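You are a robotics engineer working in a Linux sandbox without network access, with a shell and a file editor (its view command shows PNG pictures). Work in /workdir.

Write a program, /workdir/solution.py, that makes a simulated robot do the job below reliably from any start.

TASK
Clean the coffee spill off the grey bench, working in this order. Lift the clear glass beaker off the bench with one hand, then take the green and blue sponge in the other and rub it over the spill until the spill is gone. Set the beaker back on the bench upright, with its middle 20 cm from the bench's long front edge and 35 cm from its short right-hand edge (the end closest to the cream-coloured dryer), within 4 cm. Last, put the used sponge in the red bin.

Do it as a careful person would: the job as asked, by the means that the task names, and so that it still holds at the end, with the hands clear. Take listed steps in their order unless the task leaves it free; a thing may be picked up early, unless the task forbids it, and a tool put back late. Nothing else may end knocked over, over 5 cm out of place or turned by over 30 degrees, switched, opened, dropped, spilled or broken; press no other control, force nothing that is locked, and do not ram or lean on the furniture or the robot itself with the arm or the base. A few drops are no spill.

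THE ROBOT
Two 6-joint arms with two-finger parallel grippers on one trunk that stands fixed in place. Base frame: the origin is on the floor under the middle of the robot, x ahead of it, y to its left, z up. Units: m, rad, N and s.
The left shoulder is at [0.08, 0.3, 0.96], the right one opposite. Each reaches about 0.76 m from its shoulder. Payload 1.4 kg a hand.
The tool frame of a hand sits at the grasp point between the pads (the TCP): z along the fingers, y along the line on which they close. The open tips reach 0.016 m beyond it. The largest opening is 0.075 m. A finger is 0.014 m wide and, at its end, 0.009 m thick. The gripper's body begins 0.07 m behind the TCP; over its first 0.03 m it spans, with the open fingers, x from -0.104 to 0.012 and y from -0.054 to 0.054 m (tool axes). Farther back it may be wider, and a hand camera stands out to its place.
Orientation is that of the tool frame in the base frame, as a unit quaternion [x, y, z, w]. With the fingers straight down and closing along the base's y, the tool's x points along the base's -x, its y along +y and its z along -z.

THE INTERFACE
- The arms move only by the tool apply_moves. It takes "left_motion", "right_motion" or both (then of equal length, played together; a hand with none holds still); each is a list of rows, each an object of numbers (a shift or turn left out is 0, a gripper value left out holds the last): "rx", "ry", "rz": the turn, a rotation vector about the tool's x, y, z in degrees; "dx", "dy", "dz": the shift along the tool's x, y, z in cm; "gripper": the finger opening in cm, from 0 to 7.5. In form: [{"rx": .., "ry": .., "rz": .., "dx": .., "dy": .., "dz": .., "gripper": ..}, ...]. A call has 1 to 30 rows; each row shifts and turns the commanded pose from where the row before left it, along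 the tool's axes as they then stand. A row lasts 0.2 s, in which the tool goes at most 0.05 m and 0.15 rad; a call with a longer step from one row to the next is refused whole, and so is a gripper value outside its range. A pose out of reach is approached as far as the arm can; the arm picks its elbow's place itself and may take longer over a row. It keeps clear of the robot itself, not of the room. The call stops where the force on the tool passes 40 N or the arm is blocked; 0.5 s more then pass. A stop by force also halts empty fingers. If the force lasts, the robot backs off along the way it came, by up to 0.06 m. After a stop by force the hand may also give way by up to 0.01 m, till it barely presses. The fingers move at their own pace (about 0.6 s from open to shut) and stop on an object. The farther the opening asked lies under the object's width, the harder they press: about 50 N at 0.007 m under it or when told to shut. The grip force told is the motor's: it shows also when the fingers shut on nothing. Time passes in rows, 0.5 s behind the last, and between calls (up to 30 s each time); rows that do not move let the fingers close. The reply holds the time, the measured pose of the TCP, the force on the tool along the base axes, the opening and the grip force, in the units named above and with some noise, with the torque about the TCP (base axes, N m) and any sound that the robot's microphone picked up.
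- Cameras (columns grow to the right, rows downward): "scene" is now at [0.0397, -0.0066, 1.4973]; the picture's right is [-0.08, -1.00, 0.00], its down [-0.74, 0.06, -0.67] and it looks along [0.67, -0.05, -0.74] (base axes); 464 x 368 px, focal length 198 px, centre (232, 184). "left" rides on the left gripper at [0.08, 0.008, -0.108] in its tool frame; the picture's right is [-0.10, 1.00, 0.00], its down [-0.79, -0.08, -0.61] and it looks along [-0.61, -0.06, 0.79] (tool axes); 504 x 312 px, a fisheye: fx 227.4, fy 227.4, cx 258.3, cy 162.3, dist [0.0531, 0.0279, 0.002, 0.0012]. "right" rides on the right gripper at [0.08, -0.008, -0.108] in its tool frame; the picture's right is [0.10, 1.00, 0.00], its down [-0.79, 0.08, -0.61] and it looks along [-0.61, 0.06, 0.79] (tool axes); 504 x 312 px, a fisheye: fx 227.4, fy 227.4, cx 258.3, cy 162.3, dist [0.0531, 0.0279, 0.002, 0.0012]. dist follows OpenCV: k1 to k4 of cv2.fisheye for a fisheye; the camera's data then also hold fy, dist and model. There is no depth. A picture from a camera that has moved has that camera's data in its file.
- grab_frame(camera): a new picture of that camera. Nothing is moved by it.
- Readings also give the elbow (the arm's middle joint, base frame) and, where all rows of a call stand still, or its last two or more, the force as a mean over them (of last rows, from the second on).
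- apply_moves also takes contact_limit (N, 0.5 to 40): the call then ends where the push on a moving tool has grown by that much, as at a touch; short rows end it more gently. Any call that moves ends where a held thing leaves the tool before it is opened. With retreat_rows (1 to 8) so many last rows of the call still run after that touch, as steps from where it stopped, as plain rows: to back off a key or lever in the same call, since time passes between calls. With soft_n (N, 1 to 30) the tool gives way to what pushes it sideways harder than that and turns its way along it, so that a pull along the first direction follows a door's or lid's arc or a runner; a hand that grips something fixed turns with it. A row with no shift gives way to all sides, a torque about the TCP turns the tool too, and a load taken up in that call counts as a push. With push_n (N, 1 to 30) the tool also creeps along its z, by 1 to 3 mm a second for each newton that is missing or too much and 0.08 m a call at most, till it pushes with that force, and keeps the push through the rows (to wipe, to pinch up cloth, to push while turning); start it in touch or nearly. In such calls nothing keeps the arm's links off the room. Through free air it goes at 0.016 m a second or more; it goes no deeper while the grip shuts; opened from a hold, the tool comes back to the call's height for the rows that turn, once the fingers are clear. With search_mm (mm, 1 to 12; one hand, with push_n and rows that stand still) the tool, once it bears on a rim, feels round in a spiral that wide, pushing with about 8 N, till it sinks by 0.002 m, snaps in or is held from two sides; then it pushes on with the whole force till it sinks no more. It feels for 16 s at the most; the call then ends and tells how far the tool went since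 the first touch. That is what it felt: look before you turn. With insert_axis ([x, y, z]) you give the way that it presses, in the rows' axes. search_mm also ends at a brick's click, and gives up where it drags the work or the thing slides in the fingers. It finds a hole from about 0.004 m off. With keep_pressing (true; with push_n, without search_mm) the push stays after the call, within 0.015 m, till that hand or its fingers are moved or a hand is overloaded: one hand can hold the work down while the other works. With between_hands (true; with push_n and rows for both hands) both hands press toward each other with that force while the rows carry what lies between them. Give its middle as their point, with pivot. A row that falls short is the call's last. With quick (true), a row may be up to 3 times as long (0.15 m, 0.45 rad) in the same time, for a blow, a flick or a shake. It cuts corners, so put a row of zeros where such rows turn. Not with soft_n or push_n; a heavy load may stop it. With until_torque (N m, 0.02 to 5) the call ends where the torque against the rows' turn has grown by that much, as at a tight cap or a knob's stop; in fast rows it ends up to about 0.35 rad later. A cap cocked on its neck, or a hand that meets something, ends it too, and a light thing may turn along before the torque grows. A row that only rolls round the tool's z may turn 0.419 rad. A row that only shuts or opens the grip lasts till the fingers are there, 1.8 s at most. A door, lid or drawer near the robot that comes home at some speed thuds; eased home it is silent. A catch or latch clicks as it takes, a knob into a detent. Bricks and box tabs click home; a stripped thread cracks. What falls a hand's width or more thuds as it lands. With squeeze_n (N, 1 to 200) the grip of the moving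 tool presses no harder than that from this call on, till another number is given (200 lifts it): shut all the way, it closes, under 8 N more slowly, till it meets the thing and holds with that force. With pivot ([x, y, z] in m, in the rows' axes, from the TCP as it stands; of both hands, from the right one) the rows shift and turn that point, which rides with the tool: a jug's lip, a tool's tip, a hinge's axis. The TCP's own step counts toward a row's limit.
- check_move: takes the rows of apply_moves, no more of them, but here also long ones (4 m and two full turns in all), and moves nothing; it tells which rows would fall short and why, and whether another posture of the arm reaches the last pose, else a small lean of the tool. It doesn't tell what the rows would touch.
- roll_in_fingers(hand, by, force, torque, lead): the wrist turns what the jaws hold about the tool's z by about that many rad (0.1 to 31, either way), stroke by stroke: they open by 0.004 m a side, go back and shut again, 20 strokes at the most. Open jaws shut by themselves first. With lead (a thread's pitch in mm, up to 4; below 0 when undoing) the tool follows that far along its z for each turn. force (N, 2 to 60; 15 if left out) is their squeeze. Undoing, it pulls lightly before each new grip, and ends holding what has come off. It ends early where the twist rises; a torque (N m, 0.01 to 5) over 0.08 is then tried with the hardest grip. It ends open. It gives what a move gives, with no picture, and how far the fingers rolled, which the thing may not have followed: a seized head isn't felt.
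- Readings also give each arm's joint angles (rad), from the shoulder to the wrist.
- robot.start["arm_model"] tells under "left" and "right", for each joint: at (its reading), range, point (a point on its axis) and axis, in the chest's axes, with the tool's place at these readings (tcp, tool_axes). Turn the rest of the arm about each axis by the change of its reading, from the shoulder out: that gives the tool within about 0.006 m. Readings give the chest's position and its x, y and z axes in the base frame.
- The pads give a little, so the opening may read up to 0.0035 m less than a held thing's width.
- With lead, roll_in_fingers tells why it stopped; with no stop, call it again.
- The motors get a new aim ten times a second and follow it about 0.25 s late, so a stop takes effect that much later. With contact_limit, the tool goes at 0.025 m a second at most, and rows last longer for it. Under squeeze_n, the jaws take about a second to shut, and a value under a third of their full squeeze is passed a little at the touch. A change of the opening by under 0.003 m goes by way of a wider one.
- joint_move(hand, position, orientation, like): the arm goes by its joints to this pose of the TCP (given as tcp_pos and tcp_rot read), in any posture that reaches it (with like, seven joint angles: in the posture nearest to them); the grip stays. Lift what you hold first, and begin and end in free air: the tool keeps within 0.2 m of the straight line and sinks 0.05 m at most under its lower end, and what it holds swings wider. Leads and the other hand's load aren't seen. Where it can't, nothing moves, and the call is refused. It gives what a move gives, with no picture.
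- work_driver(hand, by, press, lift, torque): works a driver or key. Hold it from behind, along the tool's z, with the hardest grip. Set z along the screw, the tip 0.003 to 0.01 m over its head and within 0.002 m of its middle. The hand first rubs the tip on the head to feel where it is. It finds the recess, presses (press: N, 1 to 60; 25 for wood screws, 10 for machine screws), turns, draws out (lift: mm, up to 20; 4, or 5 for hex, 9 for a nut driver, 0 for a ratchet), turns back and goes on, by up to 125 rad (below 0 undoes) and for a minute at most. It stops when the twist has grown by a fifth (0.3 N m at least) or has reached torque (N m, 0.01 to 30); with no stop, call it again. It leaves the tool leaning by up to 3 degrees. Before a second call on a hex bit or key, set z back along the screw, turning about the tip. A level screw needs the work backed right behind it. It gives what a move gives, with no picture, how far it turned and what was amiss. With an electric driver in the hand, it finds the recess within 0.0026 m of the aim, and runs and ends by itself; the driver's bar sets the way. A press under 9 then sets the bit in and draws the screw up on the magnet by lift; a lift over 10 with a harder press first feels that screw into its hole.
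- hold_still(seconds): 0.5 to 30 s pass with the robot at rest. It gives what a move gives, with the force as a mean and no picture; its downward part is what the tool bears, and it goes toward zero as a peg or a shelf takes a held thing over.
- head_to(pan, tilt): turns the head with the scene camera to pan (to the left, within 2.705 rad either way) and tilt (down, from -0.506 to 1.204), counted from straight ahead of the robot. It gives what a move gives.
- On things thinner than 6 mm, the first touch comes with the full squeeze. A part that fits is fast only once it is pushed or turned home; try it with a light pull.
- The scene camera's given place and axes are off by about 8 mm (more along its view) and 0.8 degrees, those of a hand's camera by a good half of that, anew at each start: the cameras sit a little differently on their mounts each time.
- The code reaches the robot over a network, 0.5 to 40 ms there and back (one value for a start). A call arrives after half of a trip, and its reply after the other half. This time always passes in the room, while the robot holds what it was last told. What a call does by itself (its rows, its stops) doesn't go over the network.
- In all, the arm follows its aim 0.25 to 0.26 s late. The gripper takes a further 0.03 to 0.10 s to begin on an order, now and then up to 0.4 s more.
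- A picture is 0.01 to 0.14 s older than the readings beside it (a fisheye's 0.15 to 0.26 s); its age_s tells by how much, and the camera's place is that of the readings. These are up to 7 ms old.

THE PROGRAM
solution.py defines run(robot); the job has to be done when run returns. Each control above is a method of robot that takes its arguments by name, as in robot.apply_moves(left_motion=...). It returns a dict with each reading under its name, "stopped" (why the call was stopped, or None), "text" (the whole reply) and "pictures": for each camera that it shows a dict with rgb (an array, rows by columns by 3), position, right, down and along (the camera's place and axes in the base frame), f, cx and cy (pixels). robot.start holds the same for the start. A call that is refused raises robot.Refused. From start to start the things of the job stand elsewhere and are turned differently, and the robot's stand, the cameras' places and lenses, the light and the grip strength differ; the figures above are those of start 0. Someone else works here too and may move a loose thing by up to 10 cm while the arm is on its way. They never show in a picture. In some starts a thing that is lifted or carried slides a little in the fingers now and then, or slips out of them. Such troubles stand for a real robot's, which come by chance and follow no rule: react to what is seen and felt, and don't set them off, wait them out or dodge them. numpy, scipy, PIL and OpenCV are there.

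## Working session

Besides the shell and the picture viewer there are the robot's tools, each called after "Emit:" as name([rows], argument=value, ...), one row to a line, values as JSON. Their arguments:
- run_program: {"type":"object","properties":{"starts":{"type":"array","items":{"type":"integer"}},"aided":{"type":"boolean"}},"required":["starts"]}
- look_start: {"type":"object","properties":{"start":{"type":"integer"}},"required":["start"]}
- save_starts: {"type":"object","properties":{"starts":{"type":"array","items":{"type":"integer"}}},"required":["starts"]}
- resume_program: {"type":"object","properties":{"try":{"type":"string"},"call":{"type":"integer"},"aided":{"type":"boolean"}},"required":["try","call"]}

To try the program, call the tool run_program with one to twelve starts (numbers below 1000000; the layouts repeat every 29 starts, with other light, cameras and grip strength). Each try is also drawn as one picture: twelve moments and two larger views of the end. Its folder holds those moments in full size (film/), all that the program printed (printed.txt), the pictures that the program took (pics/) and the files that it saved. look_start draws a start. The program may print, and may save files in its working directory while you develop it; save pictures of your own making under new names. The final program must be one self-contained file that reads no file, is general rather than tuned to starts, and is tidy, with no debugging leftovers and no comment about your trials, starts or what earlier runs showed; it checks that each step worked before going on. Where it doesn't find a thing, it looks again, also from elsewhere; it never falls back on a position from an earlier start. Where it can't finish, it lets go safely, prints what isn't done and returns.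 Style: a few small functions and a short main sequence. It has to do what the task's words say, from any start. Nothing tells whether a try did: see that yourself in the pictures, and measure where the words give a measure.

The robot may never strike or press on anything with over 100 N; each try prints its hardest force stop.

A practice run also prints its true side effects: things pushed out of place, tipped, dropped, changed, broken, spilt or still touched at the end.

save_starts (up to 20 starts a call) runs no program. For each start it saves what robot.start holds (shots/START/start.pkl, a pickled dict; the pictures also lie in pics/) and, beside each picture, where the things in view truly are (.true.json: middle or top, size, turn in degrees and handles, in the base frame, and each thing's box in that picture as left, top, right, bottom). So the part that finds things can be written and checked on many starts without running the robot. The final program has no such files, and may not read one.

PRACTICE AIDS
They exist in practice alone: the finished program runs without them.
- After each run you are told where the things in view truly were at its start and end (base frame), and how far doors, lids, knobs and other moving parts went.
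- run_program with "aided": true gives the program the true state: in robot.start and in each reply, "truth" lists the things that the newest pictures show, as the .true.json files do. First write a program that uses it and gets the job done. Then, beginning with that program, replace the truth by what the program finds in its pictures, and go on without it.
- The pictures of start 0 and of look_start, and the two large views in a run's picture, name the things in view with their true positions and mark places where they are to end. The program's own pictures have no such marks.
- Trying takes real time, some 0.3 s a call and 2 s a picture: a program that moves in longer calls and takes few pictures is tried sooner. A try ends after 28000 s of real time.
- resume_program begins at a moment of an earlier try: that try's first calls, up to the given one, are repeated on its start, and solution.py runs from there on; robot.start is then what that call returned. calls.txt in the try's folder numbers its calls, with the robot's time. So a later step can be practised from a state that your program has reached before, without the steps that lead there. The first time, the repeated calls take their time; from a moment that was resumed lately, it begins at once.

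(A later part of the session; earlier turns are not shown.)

```bash
cd /workdir && ls runs; cat runs/008_start0/printed.txt | cut -c1-230
```

```text
003_start9
004_start0
005_start0
006_start0
007_start0
007_start20
008_start0
009_start0
  1 run>persist>survey head_to {'pan': 0, 'tilt': 0.9}
  2 t  2.7 park>rise>go l n4 tcp [0.3935 0.2991 0.9433] err [-1. -0. -7.] w 0.0751 g 0.0 F [-0.9, 0.5, -2.2] 
  3 t  5.0 survey>park>go l n9 tcp [0.1986 0.5781 0.9806] err [-1. -2.  1.] w 0.0751 g 0.1 F [-1.4, -4.3, -2.3] 
  4 t  6.3 park>rise>go r n4 tcp [ 0.3278 -0.5348  0.9432] err [-0. -0. -7.] w 0.0752 g 0.0 F [-1.9, 1.5, -2.3] 
  5 t  8.7 survey>park>go r n9 tcp [ 0.2005 -0.5797  0.9788] err [ 1.  0. -1.] w 0.0752 g 0.1 F [2.1, -5.5, 2.3] 
  6 survey>search>scene grab_frame {'camera': 'scene'}
        TRUE lab beaker [0.424, -0.315, 0.847] 49.0 0
        TRUE sponge [0.446, 0.238, 0.816] None None
        TRUE reject bin [0.702, 0.21, 0.825] -101.0 0
       find_layout (array([ 0.5781, -0.0362,  0.8   ]), array([0.079 , 0.0948, 0.    ]), array([ 0.5781, -0.0982,  0.8   ]))
       find_bin (array([  0.7065,   0.2197,   0.8   , -10.5038]), array([0., 0., 0.]))
       find_bottle [ 0.7652 -0.3483  0.8     0.    ]
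  7 lift_beaker>search>scene grab_frame {'camera': 'scene'}
       find_beaker [ 0.422 -0.314  0.8    0.   ]
       find_bin (array([  0.7065,   0.2196,   0.8   , -10.5461]), array([-0.,  0.,  0.]))
       find_bottle [ 0.7652 -0.3483  0.8     0.    ]
       plan_pinch [ 0.4291 -0.2813  0.879 ] az -12 tilt 30.0 roll 0
  8 t 13.0 lift_beaker>close_in>go r n13 tcp [ 0.3957 -0.3103  0.9467] err [-5. -1. -3.] w 0.0752 g 0.0 F [-5.3, 0.5, -3.6] 
  9 lift_beaker>close_in>look grab_frame {'camera': 'right'}
       find_beaker [ 0.421 -0.311  0.796  0.   ]
       plan_pinch [ 0.4278 -0.2782  0.875 ] az -12 tilt 30.0 roll 0
 10 t 14.6 wipe>lift_beaker>go r n2 tcp [ 0.4231 -0.2791  0.9177] err [-5. -1. -2.] w 0.0752 g 0.1 F [-4.7, -1.1, -1.7] 
 11 t 16.1 wipe>lift_beaker>set_jaws r n3 tcp [ 0.4245 -0.2792  0.9181] err [-3. -1. -2.] w 0.0402 g 0.0 F [0.9, 0.5, 1.7] 
 12 t 17.5 lift_beaker>settle>go r n4 tcp [ 0.4314 -0.278   0.8801] err [ 0. -1.  3.] w 0.0402 g 0.0 F [0.4, -0.7, 1.9] 
 13 t 18.2 lift_beaker>settle>go r n1 tcp [ 0.4283 -0.278   0.8753] err [ 1. -1.  3.] w 0.0402 g 0.0 F [-2.5, -1.6, 1.5] 
 14 t 20.6 wipe>lift_beaker>set_jaws r n3 tcp [ 0.4286 -0.2785  0.8747] err [ 1. -1.  3.] w 0.0105 g 22.5 F [-1.1, -0.2, -0.3] 
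 15 t 22.8 wipe>lift_beaker>go r n6 tcp [ 0.4248 -0.279   0.9254] err [ -3.  -1. -10.] w 0.0097 g 26.6 F [0.5, -0.3, -3.5] 
 16 t 23.6 lift_beaker>settle>go r n1 tcp [ 0.4265 -0.2779  0.9353] err [-4. -1. -9.] w 0.0097 g 25.9 F [0.9, 0.3, -2.7] 
 17 t 24.9 carry_beaker>carry>go r n4 tcp [ 0.5033 -0.2725  0.9332] err [-5.  2. -2.] w 0.0091 g 22.5 F [-8.3, 0.1, -1.8] 
 18 take_sponge>search>scene grab_frame {'camera': 'scene'}
        TRUE lab beaker [0.511, -0.306, 0.907] 63.0 9
       find_sponge (array([ 0.4441,  0.2461,  0.8   , 32.4611]), array([0., 0., 0.]))
       find_bin (array([  0.7065,   0.2196,   0.8   , -10.5633]), array([0., 0., 0.]))
       find_bottle None
       plan_sponge_grip [0.4256 0.2344 0.827 ] az 32 tilt 34.5 roll 0
 19 t 29.0 take_sponge>close_in>go l n16 tcp [0.4394 0.2413 0.8874] err [ 2. -1.  4.] w 0.0751 g 0.0 F [-0.5, 1.3, 2.4] 
 20 take_sponge>close_in>look grab_frame {'camera': 'left'}
        TRUE lab beaker [0.511, -0.307, 0.908] 63.0 9
       find_sponge (array([ 0.4445,  0.2383,  0.7962, 31.3656]), array([-0.01  ,  0.0786,  0.    ]))
       plan_sponge_grip [0.4258 0.2269 0.8232] az 31 tilt 34.5 roll 0
 21 t 30.5 wipe>take_sponge>go l n2 tcp [0.4275 0.228  0.8585] err [2. 1. 5.] w 0.0751 g 0.0 F [0.5, 0.6, 1.4] 
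 22 t 31.2 take_sponge>settle>go l n1 tcp [0.4259 0.2269 0.8516] err [2. 1. 4.] w 0.0751 g 0.1 F [-0.2, 0.9, 2.5] 
 23 t 32.4 take_sponge>settle>go l n3 tcp [0.4263 0.2262 0.8235] err [2. 0. 4.] w 0.0751 g 0.0 F [0.2, 0.2, 2.6] 
 24 t 33.7 wipe>take_sponge>set_jaws l n3 tcp [0.4267 0.2265 0.8235] err [3. 1. 4.] w 0.0461 g 5.4 F [-0.5, -0.3, 2.4] 
 25 t 35.7 wipe>take_sponge>go l n7 tcp [0.4227 0.2282 0.903 ] err [-3.  1. -7.] w 0.0458 g 4.8 F [-0.5, 1.0, -2.7] 
 26 t 38.6 wipe>view_spill>go l n12 tcp [ 0.5349 -0.0049  0.9071] err [-1.  4.  2.] w 0.0458 g 4.7 F [-1.5, 0.5, -0.4] 
 27 wipe>view_spill>look grab_frame {'camera': 'left'}
        TRUE lab beaker [0.512, -0.307, 0.908] 63.0 10
        TRUE sponge [0.554, -0.021, 0.901] None None
       find_stains 1485 [ 0.5821 -0.0482] [0.084 0.104]
 28 t 40.4 wipe>rub>go l n5 tcp [ 0.5463 -0.0225  0.8459] err [ 1.  0. 10.] w 0.0458 g 4.9 F [5.2, -3.4, 1.7] 
 29 t 45.5 wipe>rub>go l n23 tcp [ 0.5358 -0.0653  0.8244] err [20.  1. 23.] w 0.0461 g 5.3 F [-3.4, 5.3, 2.9] 
 30 t 50.9 wipe>rub>go l n24 tcp [ 0.6151 -0.0168  0.8242] err [  6. -15.  23.] w 0.0461 g 5.1 F [-0.1, -2.0, 3.1] 
 31 t 55.5 wipe>rub>go l n20 tcp [ 0.5995 -0.0412  0.8245] err [18.  5. 23.] w 0.0463 g 5.4 F [-10.5, 9.8, 2.5] 
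 32 t 56.8 wipe>rub>go l n4 tcp [ 0.5848 -0.0438  0.8702] err [ 4.  3. -1.] w 0.0458 g 4.9 F [-3.7, 2.6, 2.4]  left hand out of reach, approached as far as the arm can: row 4 (row 4: the arm is stretched; short by 0.018 m and 0.0 
 33 t 58.1 wipe>view_spill>go l n3 tcp [ 0.5386 -0.0144  0.8734] err [ -2.   6. -32.] w 0.0458 g 4.2 F [-3.0, 3.9, -2.6] 
 34 wipe>view_spill>look grab_frame {'camera': 'left'}
        TRUE lab beaker [0.513, -0.308, 0.909] 63.0 10
        TRUE sponge [0.544, -0.021, 0.844] None None
       find_stains 0  
 35 t 59.8 wipe>rub>go l n5 tcp [ 0.5487 -0.0214  0.8296] err [ 4.  1. -6.] w 0.0463 g 4.7 F [0.9, -0.7, 1.1] 
 36 t 64.7 wipe>rub>go l n22 tcp [ 0.5403 -0.0629  0.8219] err [24.  4. 12.] w 0.0461 g 4.9 F [-1.9, 5.3, 3.5] 
 37 t 70.0 wipe>rub>go l n24 tcp [ 0.6143 -0.0222  0.8214] err [  6. -20.  12.] w 0.0461 g 5.9 F [-13.6, 4.6, 4.3] 
 38 t 74.6 wipe>rub>go l n20 tcp [ 0.6047 -0.0398  0.822 ] err [24.  7. 12.] w 0.0461 g 5.3 F [-5.3, 6.0, 4.7] 
 39 t 75.9 wipe>rub>go l n4 tcp [ 0.5805 -0.0418  0.8398] err [ -1.   5. -40.] w 0.0458 g 4.7 F [1.4, -0.2, -1.3]  left hand out of reach, approached as far as the arm can: row 4 (row 4: the arm is stretched; short by 0.017 m and 
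 40 t 77.1 wipe>view_spill>go l n3 tcp [ 0.5428 -0.0191  0.8703] err [  2.   1. -35.] w 0.0458 g 5.1 F [2.5, -0.9, -0.3] 
 41 wipe>view_spill>look grab_frame {'camera': 'left'}
        TRUE lab beaker [0.513, -0.308, 0.909] 62.0 11
        TRUE sponge [0.532, -0.015, 0.832] None None
       find_stains 0  
 42 t 82.5 rest_sponge>carry>go l n24 tcp [0.495  0.4544 0.8716] err [ -3.   2. -35.] w 0.0458 g 4.4 F [-5.4, -2.1, -0.6] 
 43 t 85.2 carry_beaker>carry>go r n11 tcp [ 0.5673 -0.0836  0.9341] err [-3. -5. -1.] w 0.0075 g 29.7 F [-11.6, -5.5, -3.6] 
 44 t 86.4 persist>set_beaker>go r n3 tcp [ 0.5683 -0.0822  0.8985] err [-2. -3.  4.] w 0.0075 g 29.9 F [2.2, 0.3, 1.7] 
 45 t 87.1 set_beaker>settle>go r n1 tcp [ 0.5674 -0.0804  0.8871] err [-6. -5. -4.] w 0.0075 g 30.0 F [-7.9, -4.6, -1.5] 
 46 t 87.9 set_beaker>settle>go r n1 tcp [ 0.5742 -0.0765  0.898 ] err [-2. -3. -1.] w 0.0075 g 29.8 F [-10.2, -5.0, -3.0] 
 47 t 88.6 set_beaker>settle>go r n1 tcp [ 0.5701 -0.0791  0.8885] err [-3. -3. -7.] w 0.0075 g 30.2 F [8.6, 3.7, 0.7] 
 48 t 89.3 set_beaker>settle>go r n1 tcp [ 0.5686 -0.0789  0.8905] err [ -5.  -3. -11.] w 0.0075 g 30.3 F [-7.6, -4.2, -4.2] 
 49 t 91.1 persist>set_beaker>go r n6 tcp [ 0.5744 -0.0757  0.8812] err [ 1. -0.  8.] w 0.0075 g 30.2 F [7.4, 2.7, 4.7] 
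 50 t 92.4 set_beaker>release>set_jaws r n3 tcp [ 0.5742 -0.0756  0.8811] err [ 1. -0.  8.] w 0.0395 g 0.0 F [-4.1, -1.8, -0.3] 
 51 t 94.2 persist>set_beaker>go r n6 tcp [ 0.5733 -0.0771  0.9612] err [-0. -2.  8.] w 0.0395 g 0.0 F [-6.3, -2.7, -1.2] 
 52 t 95.5 set_beaker>release>set_jaws r n3 tcp [ 0.573  -0.077   0.9607] err [-0. -1.  7.] w 0.0749 g 0.1 F [0.1, 0.0, 0.8] 
 53 t 99.5 set_beaker>park>go r n16 tcp [ 0.2014 -0.5775  0.9772] err [ 1.  2. -3.] w 0.0749 g 0.2 F [-2.3, 5.5, -2.8] 
 54 set_beaker>search>scene grab_frame {'camera': 'scene'}
        TRUE lab beaker [0.597, -0.092, 0.847] 114.0 0
        TRUE sponge [0.518, 0.465, 0.862] None None
       find_beaker [ 0.596 -0.086  0.8    0.   ]
       find_bin (array([  0.7064,   0.2199,   0.8   , -10.2883]), array([-0.,  0.,  0.]))
       find_bottle [ 0.7652 -0.3483  0.8     0.    ]
 55 t100.6 rest_sponge>carry>go l n1 tcp [0.4958 0.4549 0.8719] err [ -3.   3. -34.] w 0.0458 g 5.1 F [-3.3, -1.1, -0.2] 
 56 bin_sponge>search>scene grab_frame {'camera': 'scene'}
       find_bin (array([  0.7066,   0.2196,   0.8   , -10.5459]), array([-0.,  0.,  0.]))
       find_bin (array([  0.7066,   0.2196,   0.8   , -10.5459]), array([-0.,  0.,  0.]))
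       find_bottle [ 0.7653 -0.3483  0.8     0.    ]
       plan_drop [0.6877 0.2099 0.8723] az -8 tilt 45.0 roll -0
 57 t107.2 persist>bin_sponge>go l n13 tcp [0.6851 0.2153 0.8808] err [ -3.   5. -32.] w 0.0458 g 4.3 F [-14.7, 1.2, -1.6] 
 58 t108.1 bin_sponge>settle>go l n2 tcp [0.6888 0.2081 0.9023] err [ -1.   4. -32.] w 0.0458 g 6.0 F [-9.5, 1.7, -1.5] 
 59 persist>bin_sponge>look grab_frame {'camera': 'left'}
        TRUE sponge [0.712, 0.205, 0.898] None None
 60 t109.3 bin_sponge>settle>go l n3 tcp [0.6877 0.2092 0.8794] err [ -1.   3. -24.] w 0.0458 g 4.6 F [2.4, -0.5, 1.6] 
 61 t110.1 bin_sponge>settle>go l n1 tcp [0.6879 0.2097 0.8707] err [ -1.   3. -26.] w 0.0458 g 4.8 F [-6.9, 0.9, 1.0] 
 62 t112.2 bin_sponge>release>set_jaws l n3 tcp [0.6857 0.2103 0.8681] err [ -3.   3. -29.] w 0.0749 g 0.1 F [-0.4, -0.3, -0.3] 
 63 t113.4 persist>bin_sponge>go l n3 tcp [0.6859 0.2094 0.9   ] err [ -3.   2. -47.] w 0.0749 g 0.0 F [0.4, 0.3, -2.2] 
 64 t114.1 park>rise>go l n1 tcp [0.6868 0.2093 0.905 ] err [ -2.   2. -45.] w 0.0749 g 0.1 F [1.9, -1.0, -1.2] 
 65 t117.9 bin_sponge>park>go l n16 tcp [0.1984 0.581  0.9438] err [ -2.   1. -36.] w 0.0749 g 0.1 F [-0.9, -4.1, -1.2] 
 66 bin_sponge>search>scene grab_frame {'camera': 'scene'}
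        TRUE sponge [0.715, 0.211, 0.82] None None
       find_bin (array([  0.7062,   0.22  ,   0.8   , -10.391 ]), array([-0.,  0.,  0.]))
       find_bin (array([  0.7062,   0.22  ,   0.8   , -10.391 ]), array([-0.,  0.,  0.]))
       find_bottle [ 0.7652 -0.3482  0.8     0.    ]
shift [ 0.004 -0.012  0.     0.   ] mounts [array([ 0.0048,  0.0015, -0.0063]), array([ 0.008 , -0.0008, -0.0039])] lean [-1.608   4.1117  1.0459]
```

View /workdir/runs/008_start0/film.png

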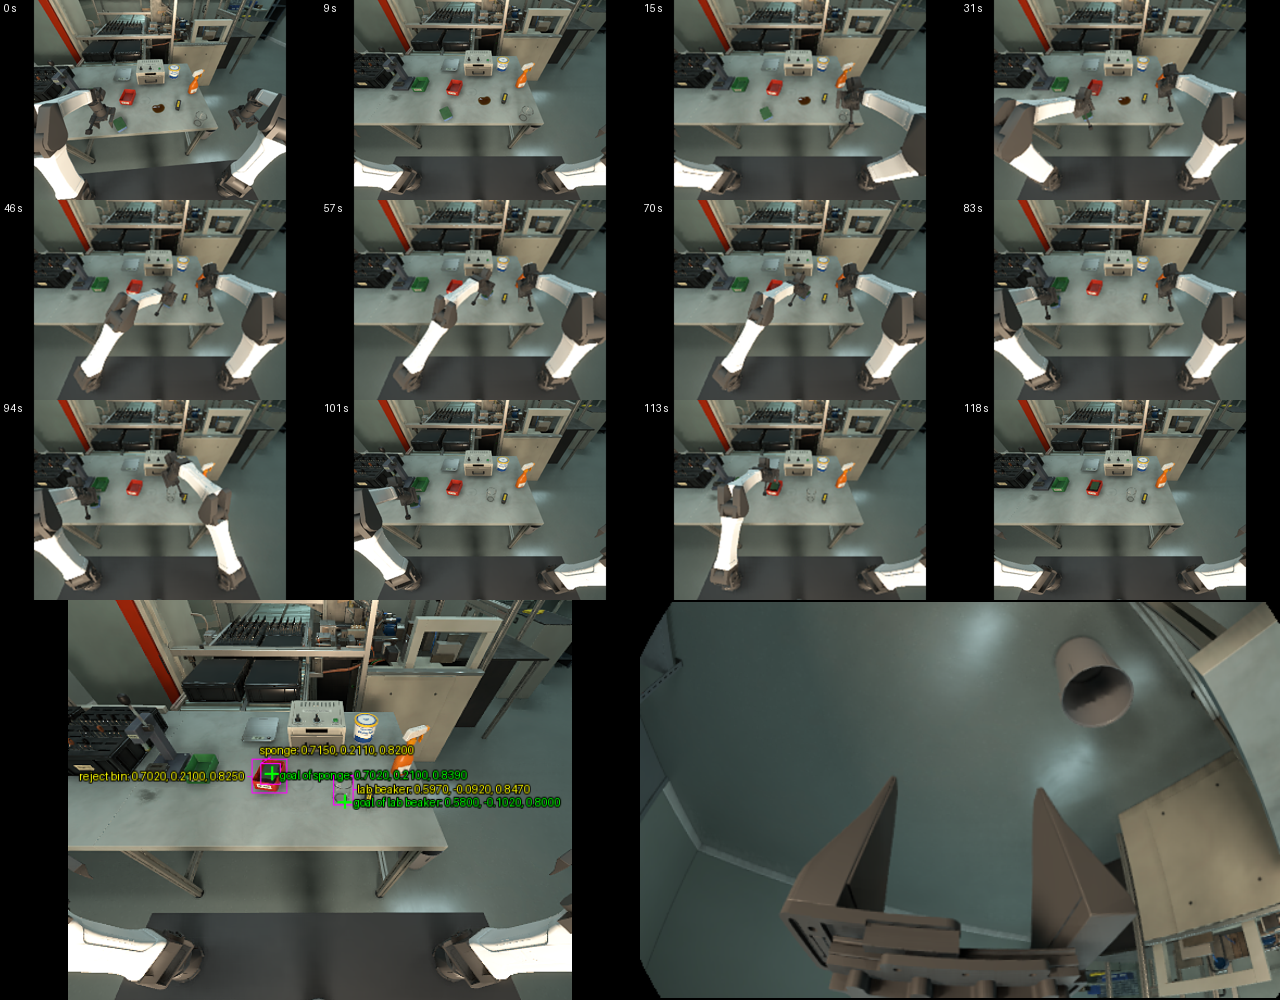

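```bash
cd /workdir && cat dev/t13.py; cat dev/base.py | head -60; cat dev/cam.py | head -40; tail -30 runs/009_start0/printed.txt | cut -c1-220
```

```text
import sys,os,time;sys.path.insert(0,'dev')
from cam import load
from core import *
from base import sp_pose
np.set_printoptions(precision=3,suppress=True,linewidth=200)
def eul(R):
    e=Rotation.from_matrix(R).as_euler('ZYZ',degrees=True);return e[0],180-e[1],e[2]
for s in list(range(15))+[44]+list(range(16,29)):
    d,th=load(s)
    class Rb: start=d
    t0=time.time();j=Job(Rb);v=View(d['pictures']['scene']);spill=find_spill(v);mark=middle(spill)-[0,.06,0]
    b=np.array([*th['lab beaker']['centre'][:2],.8,0]);c,az=sp_pose(th['sponge']);sp=np.array([*c[:2],.8,az]);bn=np.array([*th['reject bin']['centre'][:2],.8,th['reject bin']['yaw']+90])
    bo=np.array([*(mark[:2]+[.17,-.27]),.8,0]);fb=find_bottle(v)
    ob=[(bn,BIN),(bo,BOTTLE)]
    for a in(j.left,j.right):
        p=np.array([.2,np.sign(a.reach.foot[1])*.58,.98]);a.aim_axes=orient(a.reach.azimuth(p),15)
    o=f'{s:2d} '
    vw,p,R,t=plan_pinch(j.right,b,mark,ob);o+='pinch r %.2f sw %4.0f t %.1f side %2d sl %3.0f cl %3.0f'%(apart(b,j.right.reach.foot),eul(R)[0]-j.right.reach.azimuth(b),t,np.sign((p-b[:3])@R[:,1]),1000*j.right.reach.slack(p+LIFT,R),1000*clearance(p[None],R[None],ob)[0])
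    vw,p,R,t=plan_sponge_grip(j.left,sp,spill,ob);o+=' | sponge r %.2f sw %4.0f t %.1f sl %3.0f cl %3.0f'%(apart(sp,j.left.reach.foot),eul(R)[0]-j.left.reach.azimuth(sp),t,1000*j.left.reach.slack(vw+.03*UP,R),1000*clearance(p[None],R[None],ob)[0])
    hold=dict(tilt=t,offset=(sp[:3]+UP*.016-p)@R);j.left.aim_axes=orient(20,t);t1=time.time()
    p,R=plan_drop(j.left,bn,hold,[(np.r_[mark,0],BEAKER)]);e=eul(R);cen=p+R@hold['offset'];SA=turn(bn[3]).T@R@orient(0,t).T;loc=(cen-bn[:3])@turn(bn[3])
    m=BIN[:2]/2-.003-(abs(SA)@(SPONGE/2-.006)+.006)[:2]-abs(loc[:2])
    o+=' | drop r %.2f sw %4.0f t %2.0f roll %3.0f z %.3f m %s sl %3.0f %.1fs'%(apart(bn,j.left.reach.foot),e[0]-j.left.reach.azimuth(bn),e[1],e[2],cen[2],(m*1000).round(),1000*j.left.reach.slack(p+.03*UP,R),time.time()-t1)
    print(o,'bottle',None if fb is None else ((fb-bo)[:2]*1000).round())
import numpy as np, pickle, os, time
from scipy.spatial.transform import Rotation as Rot
DOWN=np.diag([-1.,1,-1])
def orient(az,tilt,roll=0):
    return Rot.from_euler('ZY',[az,-tilt],degrees=True).as_matrix()@DOWN@Rot.from_euler('z',roll,degrees=True).as_matrix()
def uv(az):
    u=np.array([np.cos(np.radians(az)),np.sin(np.radians(az)),0]);return u,np.array([-u[1],u[0],0])
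class R:
    def __init__(s,robot):
        s.r=robot;s.last=robot.start;s.log=[robot.start];s.cmd={h:s.pose(h) for h in('left','right')}
    def call(s,name,**k):
        s.last={**{a:b for a,b in s.last.items() if 'mean' not in a},"pictures":{},**getattr(s.r,name)(**k)};s.log.append(dict(s.last,call=name));return s.last
    def pose(s,h): return np.array(s.last[h+'_tcp_pos']),Rot.from_quat(s.last[h+'_tcp_rot']).as_matrix()
    def rows(s,h,p,Rm,step=.03,ang=.12,**ex):
        p0,R0=s.cmd[h];w=Rot.from_matrix(R0.T@Rm).as_rotvec()
        n=max(1,int(np.ceil(max(np.linalg.norm(p-p0)/step,np.linalg.norm(w)/ang))))
        out=[]
        for i in range(n):
            Ri=R0@Rot.from_rotvec(w*i/n).as_matrix();d=Ri.T@(p-p0)/n*100;r=np.degrees(w/n)
            out.append(dict(dx=d[0],dy=d[1],dz=d[2],rx=r[0],ry=r[1],rz=r[2],**ex))
        s.cmd[h]=(p,Rm)
        return out
    def go(s,h,p,Rm=None,step=.03,ex={},still=0,**k):
        Rm=s.cmd[h][1] if Rm is None else Rm
        p=np.array(p,float);rows=s.rows(h,p,Rm,step,**ex)+[{}]*still
        for i in range(0,len(rows),30): s.call('apply_moves',**{h+'_motion':rows[i:i+30]},**k)
        s.say('go',h)
        if s.last['stopped']: s.cmd[h]=s.pose(h)
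    def say(s,w,h):
        q,Q=s.pose(h);p,Rm=s.cmd[h]
        print(w,h,q.round(4),'err',((q-p)*1000).round(1),np.degrees(Rot.from_matrix(Q@Rm.T).as_rotvec()).round(1),'F',s.last.get(h+'_mean force',s.last[h+'_wrist_force']),'w',s.last[h+'_gripper_width'],s.last[h+'_grasp_force'],'t',s.last['time'],s.last['stopped'])
    def settle(s,h,p,Rm=None,tol=.002,n=4,**k):
        s.go(h,p,Rm,**k)
        for i in range(n):
            e=p-s.pose(h)[0]
            if np.linalg.norm(e)<tol: break
            s.go(h,s.cmd[h][0]+e,**k)
    def grip(s,h,w,**k):
        s.call('apply_moves',**{h+'_motion':[dict(gripper=w*100),{},{}]},**k);s.say('grip',h)
    def pic(s,c,names=('sponge',)):
        o=s.call('grab_frame',camera=c)
        print('   pic',c,len(s.log),[{k:v for k,v in t.items() if k in('centre','top_z','tilt','yaw','corners')} for t in o.get('truth',[]) if t['name'] in names])
        return {t['name']:t for t in o.get('truth',[])}
    def save(s): pickle.dump(s.log,open('log.pkl','wb'))
def sp_pose(t):
    c=np.array(t['corners']);e1=c[1]-c[0];e2=c[2]-c[1]
    if np.hypot(*e1[:2])<np.hypot(*e2[:2]): e1=e2
    return np.array([*t['centre'][:2],0]),(np.degrees(np.arctan2(e1[1],e1[0]))+90)%180-90
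def run(robot):
    r=R(robot)
    try: main(r)
    finally: r.save()
import numpy as np,cv2,json,pickle
def load(s): 
    d=pickle.load(open(f'/workdir/shots/{s}/start.pkl','rb'))
    th={}
    for c in ['left','right','scene']:
        for t in json.load(open(f'/workdir/shots/{s}/pics/000_{c}.true.json'))['things']: th[t['name']]=t
    return d,th
def axes(p): return np.array([p['right'],p['down'],p['along']],float)
def proj(p,P,A=None,pos=None):
    A=axes(p) if A is None else A; pos=p['position'] if pos is None else pos
    c=(np.asarray(P)-pos)@A.T
    if 'dist' in p:
        r=np.hypot(c[...,0],c[...,1]);t=np.arctan2(r,c[...,2]);k=p['dist']
        s=t*(1+k[0]*t**2+k[1]*t**4+k[2]*t**6+k[3]*t**8)/np.maximum(r,1e-9)
    else: s=1/c[...,2]
    return np.stack([p['cx']+p['f']*s*c[...,0],p['cy']+p.get('fy',p['f'])*s*c[...,1]],-1)
def top(p,z,x0=.15,x1=1.1,y0=-.65,y1=.65,res=.002):
    xs=np.arange(x1,x0,-res);ys=np.arange(y1,y0,-res)
    X,Y=np.meshgrid(xs,ys,indexing='ij')
    uv=proj(p,np.stack([X,Y,X*0+z],-1)).astype(np.float32)-.5
    return cv2.remap(p['rgb'],uv[...,0],uv[...,1],cv2.INTER_CUBIC),X,Y
        TRUE lab beaker [0.424, -0.315, 0.847] 49.0 0
        TRUE sponge [0.446, 0.238, 0.816] None None
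        TRUE reject bin [0.702, 0.21, 0.825] -101.0 0
       find_beaker [ 0.423 -0.307  0.796  0.   ]
  4 t  5.3 run>run>go r n2 tcp [ 0.4158 -0.2744  0.9235] err [ 2. -1.  3.] w 0.0752 g 0.0 F [-0.1, -0.4, 2.0] 
  5 t  6.6 run>run>set_jaws r n3 tcp [ 0.4156 -0.2741  0.9227] err [ 2. -1.  3.] w 0.0398 g 0.0 F [-0.1, -0.8, 2.2] 
  6 t  8.0 run>settle>go r n4 tcp [ 0.4389 -0.2703  0.9048] err [27.  3. 33.] w 0.0398 g 0.1 F [-1.2, -0.1, 10.4] 
  7 t  9.3 run>settle>go r n4 tcp [ 0.4467 -0.2705  0.9007] err [59.  6. 58.] w 0.0405 g 0.6 F [0.6, -0.5, 13.7] 
  8 t 11.1 run>settle>go r n4 tcp [ 0.4534 -0.2695  0.9065] err [99. 10. 90.] w 0.0400 g 0.1 F [-1.6, -0.2, -0.2] stopped in row 4 (right hand): the arm was blocked (hand on something outside); the commanded pose is now 
shift [0. 0. 0. 0.] mounts [array([ 0.0228, -0.0098, -0.0085]), array([ 0.0068, -0.0007, -0.0023])] lean [0. 0. 0.]
Traceback (most recent call last):
  File "solution.py", line 831, in run
    try: _run(p)
         ~~~~^^^
  File "solution.py", line 778, in run
    arm.go(point + .045 * UP); arm.set_jaws(.04); arm.settle(point, .002)
                                                  ~~~~~~~~~~^^^^^^^^^^^^^
  File "solution.py", line 428, in settle
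    self.go(self.aim + point - self.tcp, step=step)
    ~~~~~~~^^^^^^^^^^^^^^^^^^^^^^^^^^^^^^^^^^^^^^^^
  File "solution.py", line 421, in go
    self.play(rows)
    ~~~~~~~~~^^^^^^
  File "solution.py", line 406, in play
    raise Trouble(reply["stopped"])
<run_path>.Trouble: stopped in row 4 (right hand): the arm was blocked (hand on something outside); the commanded pose is now the measured one
```

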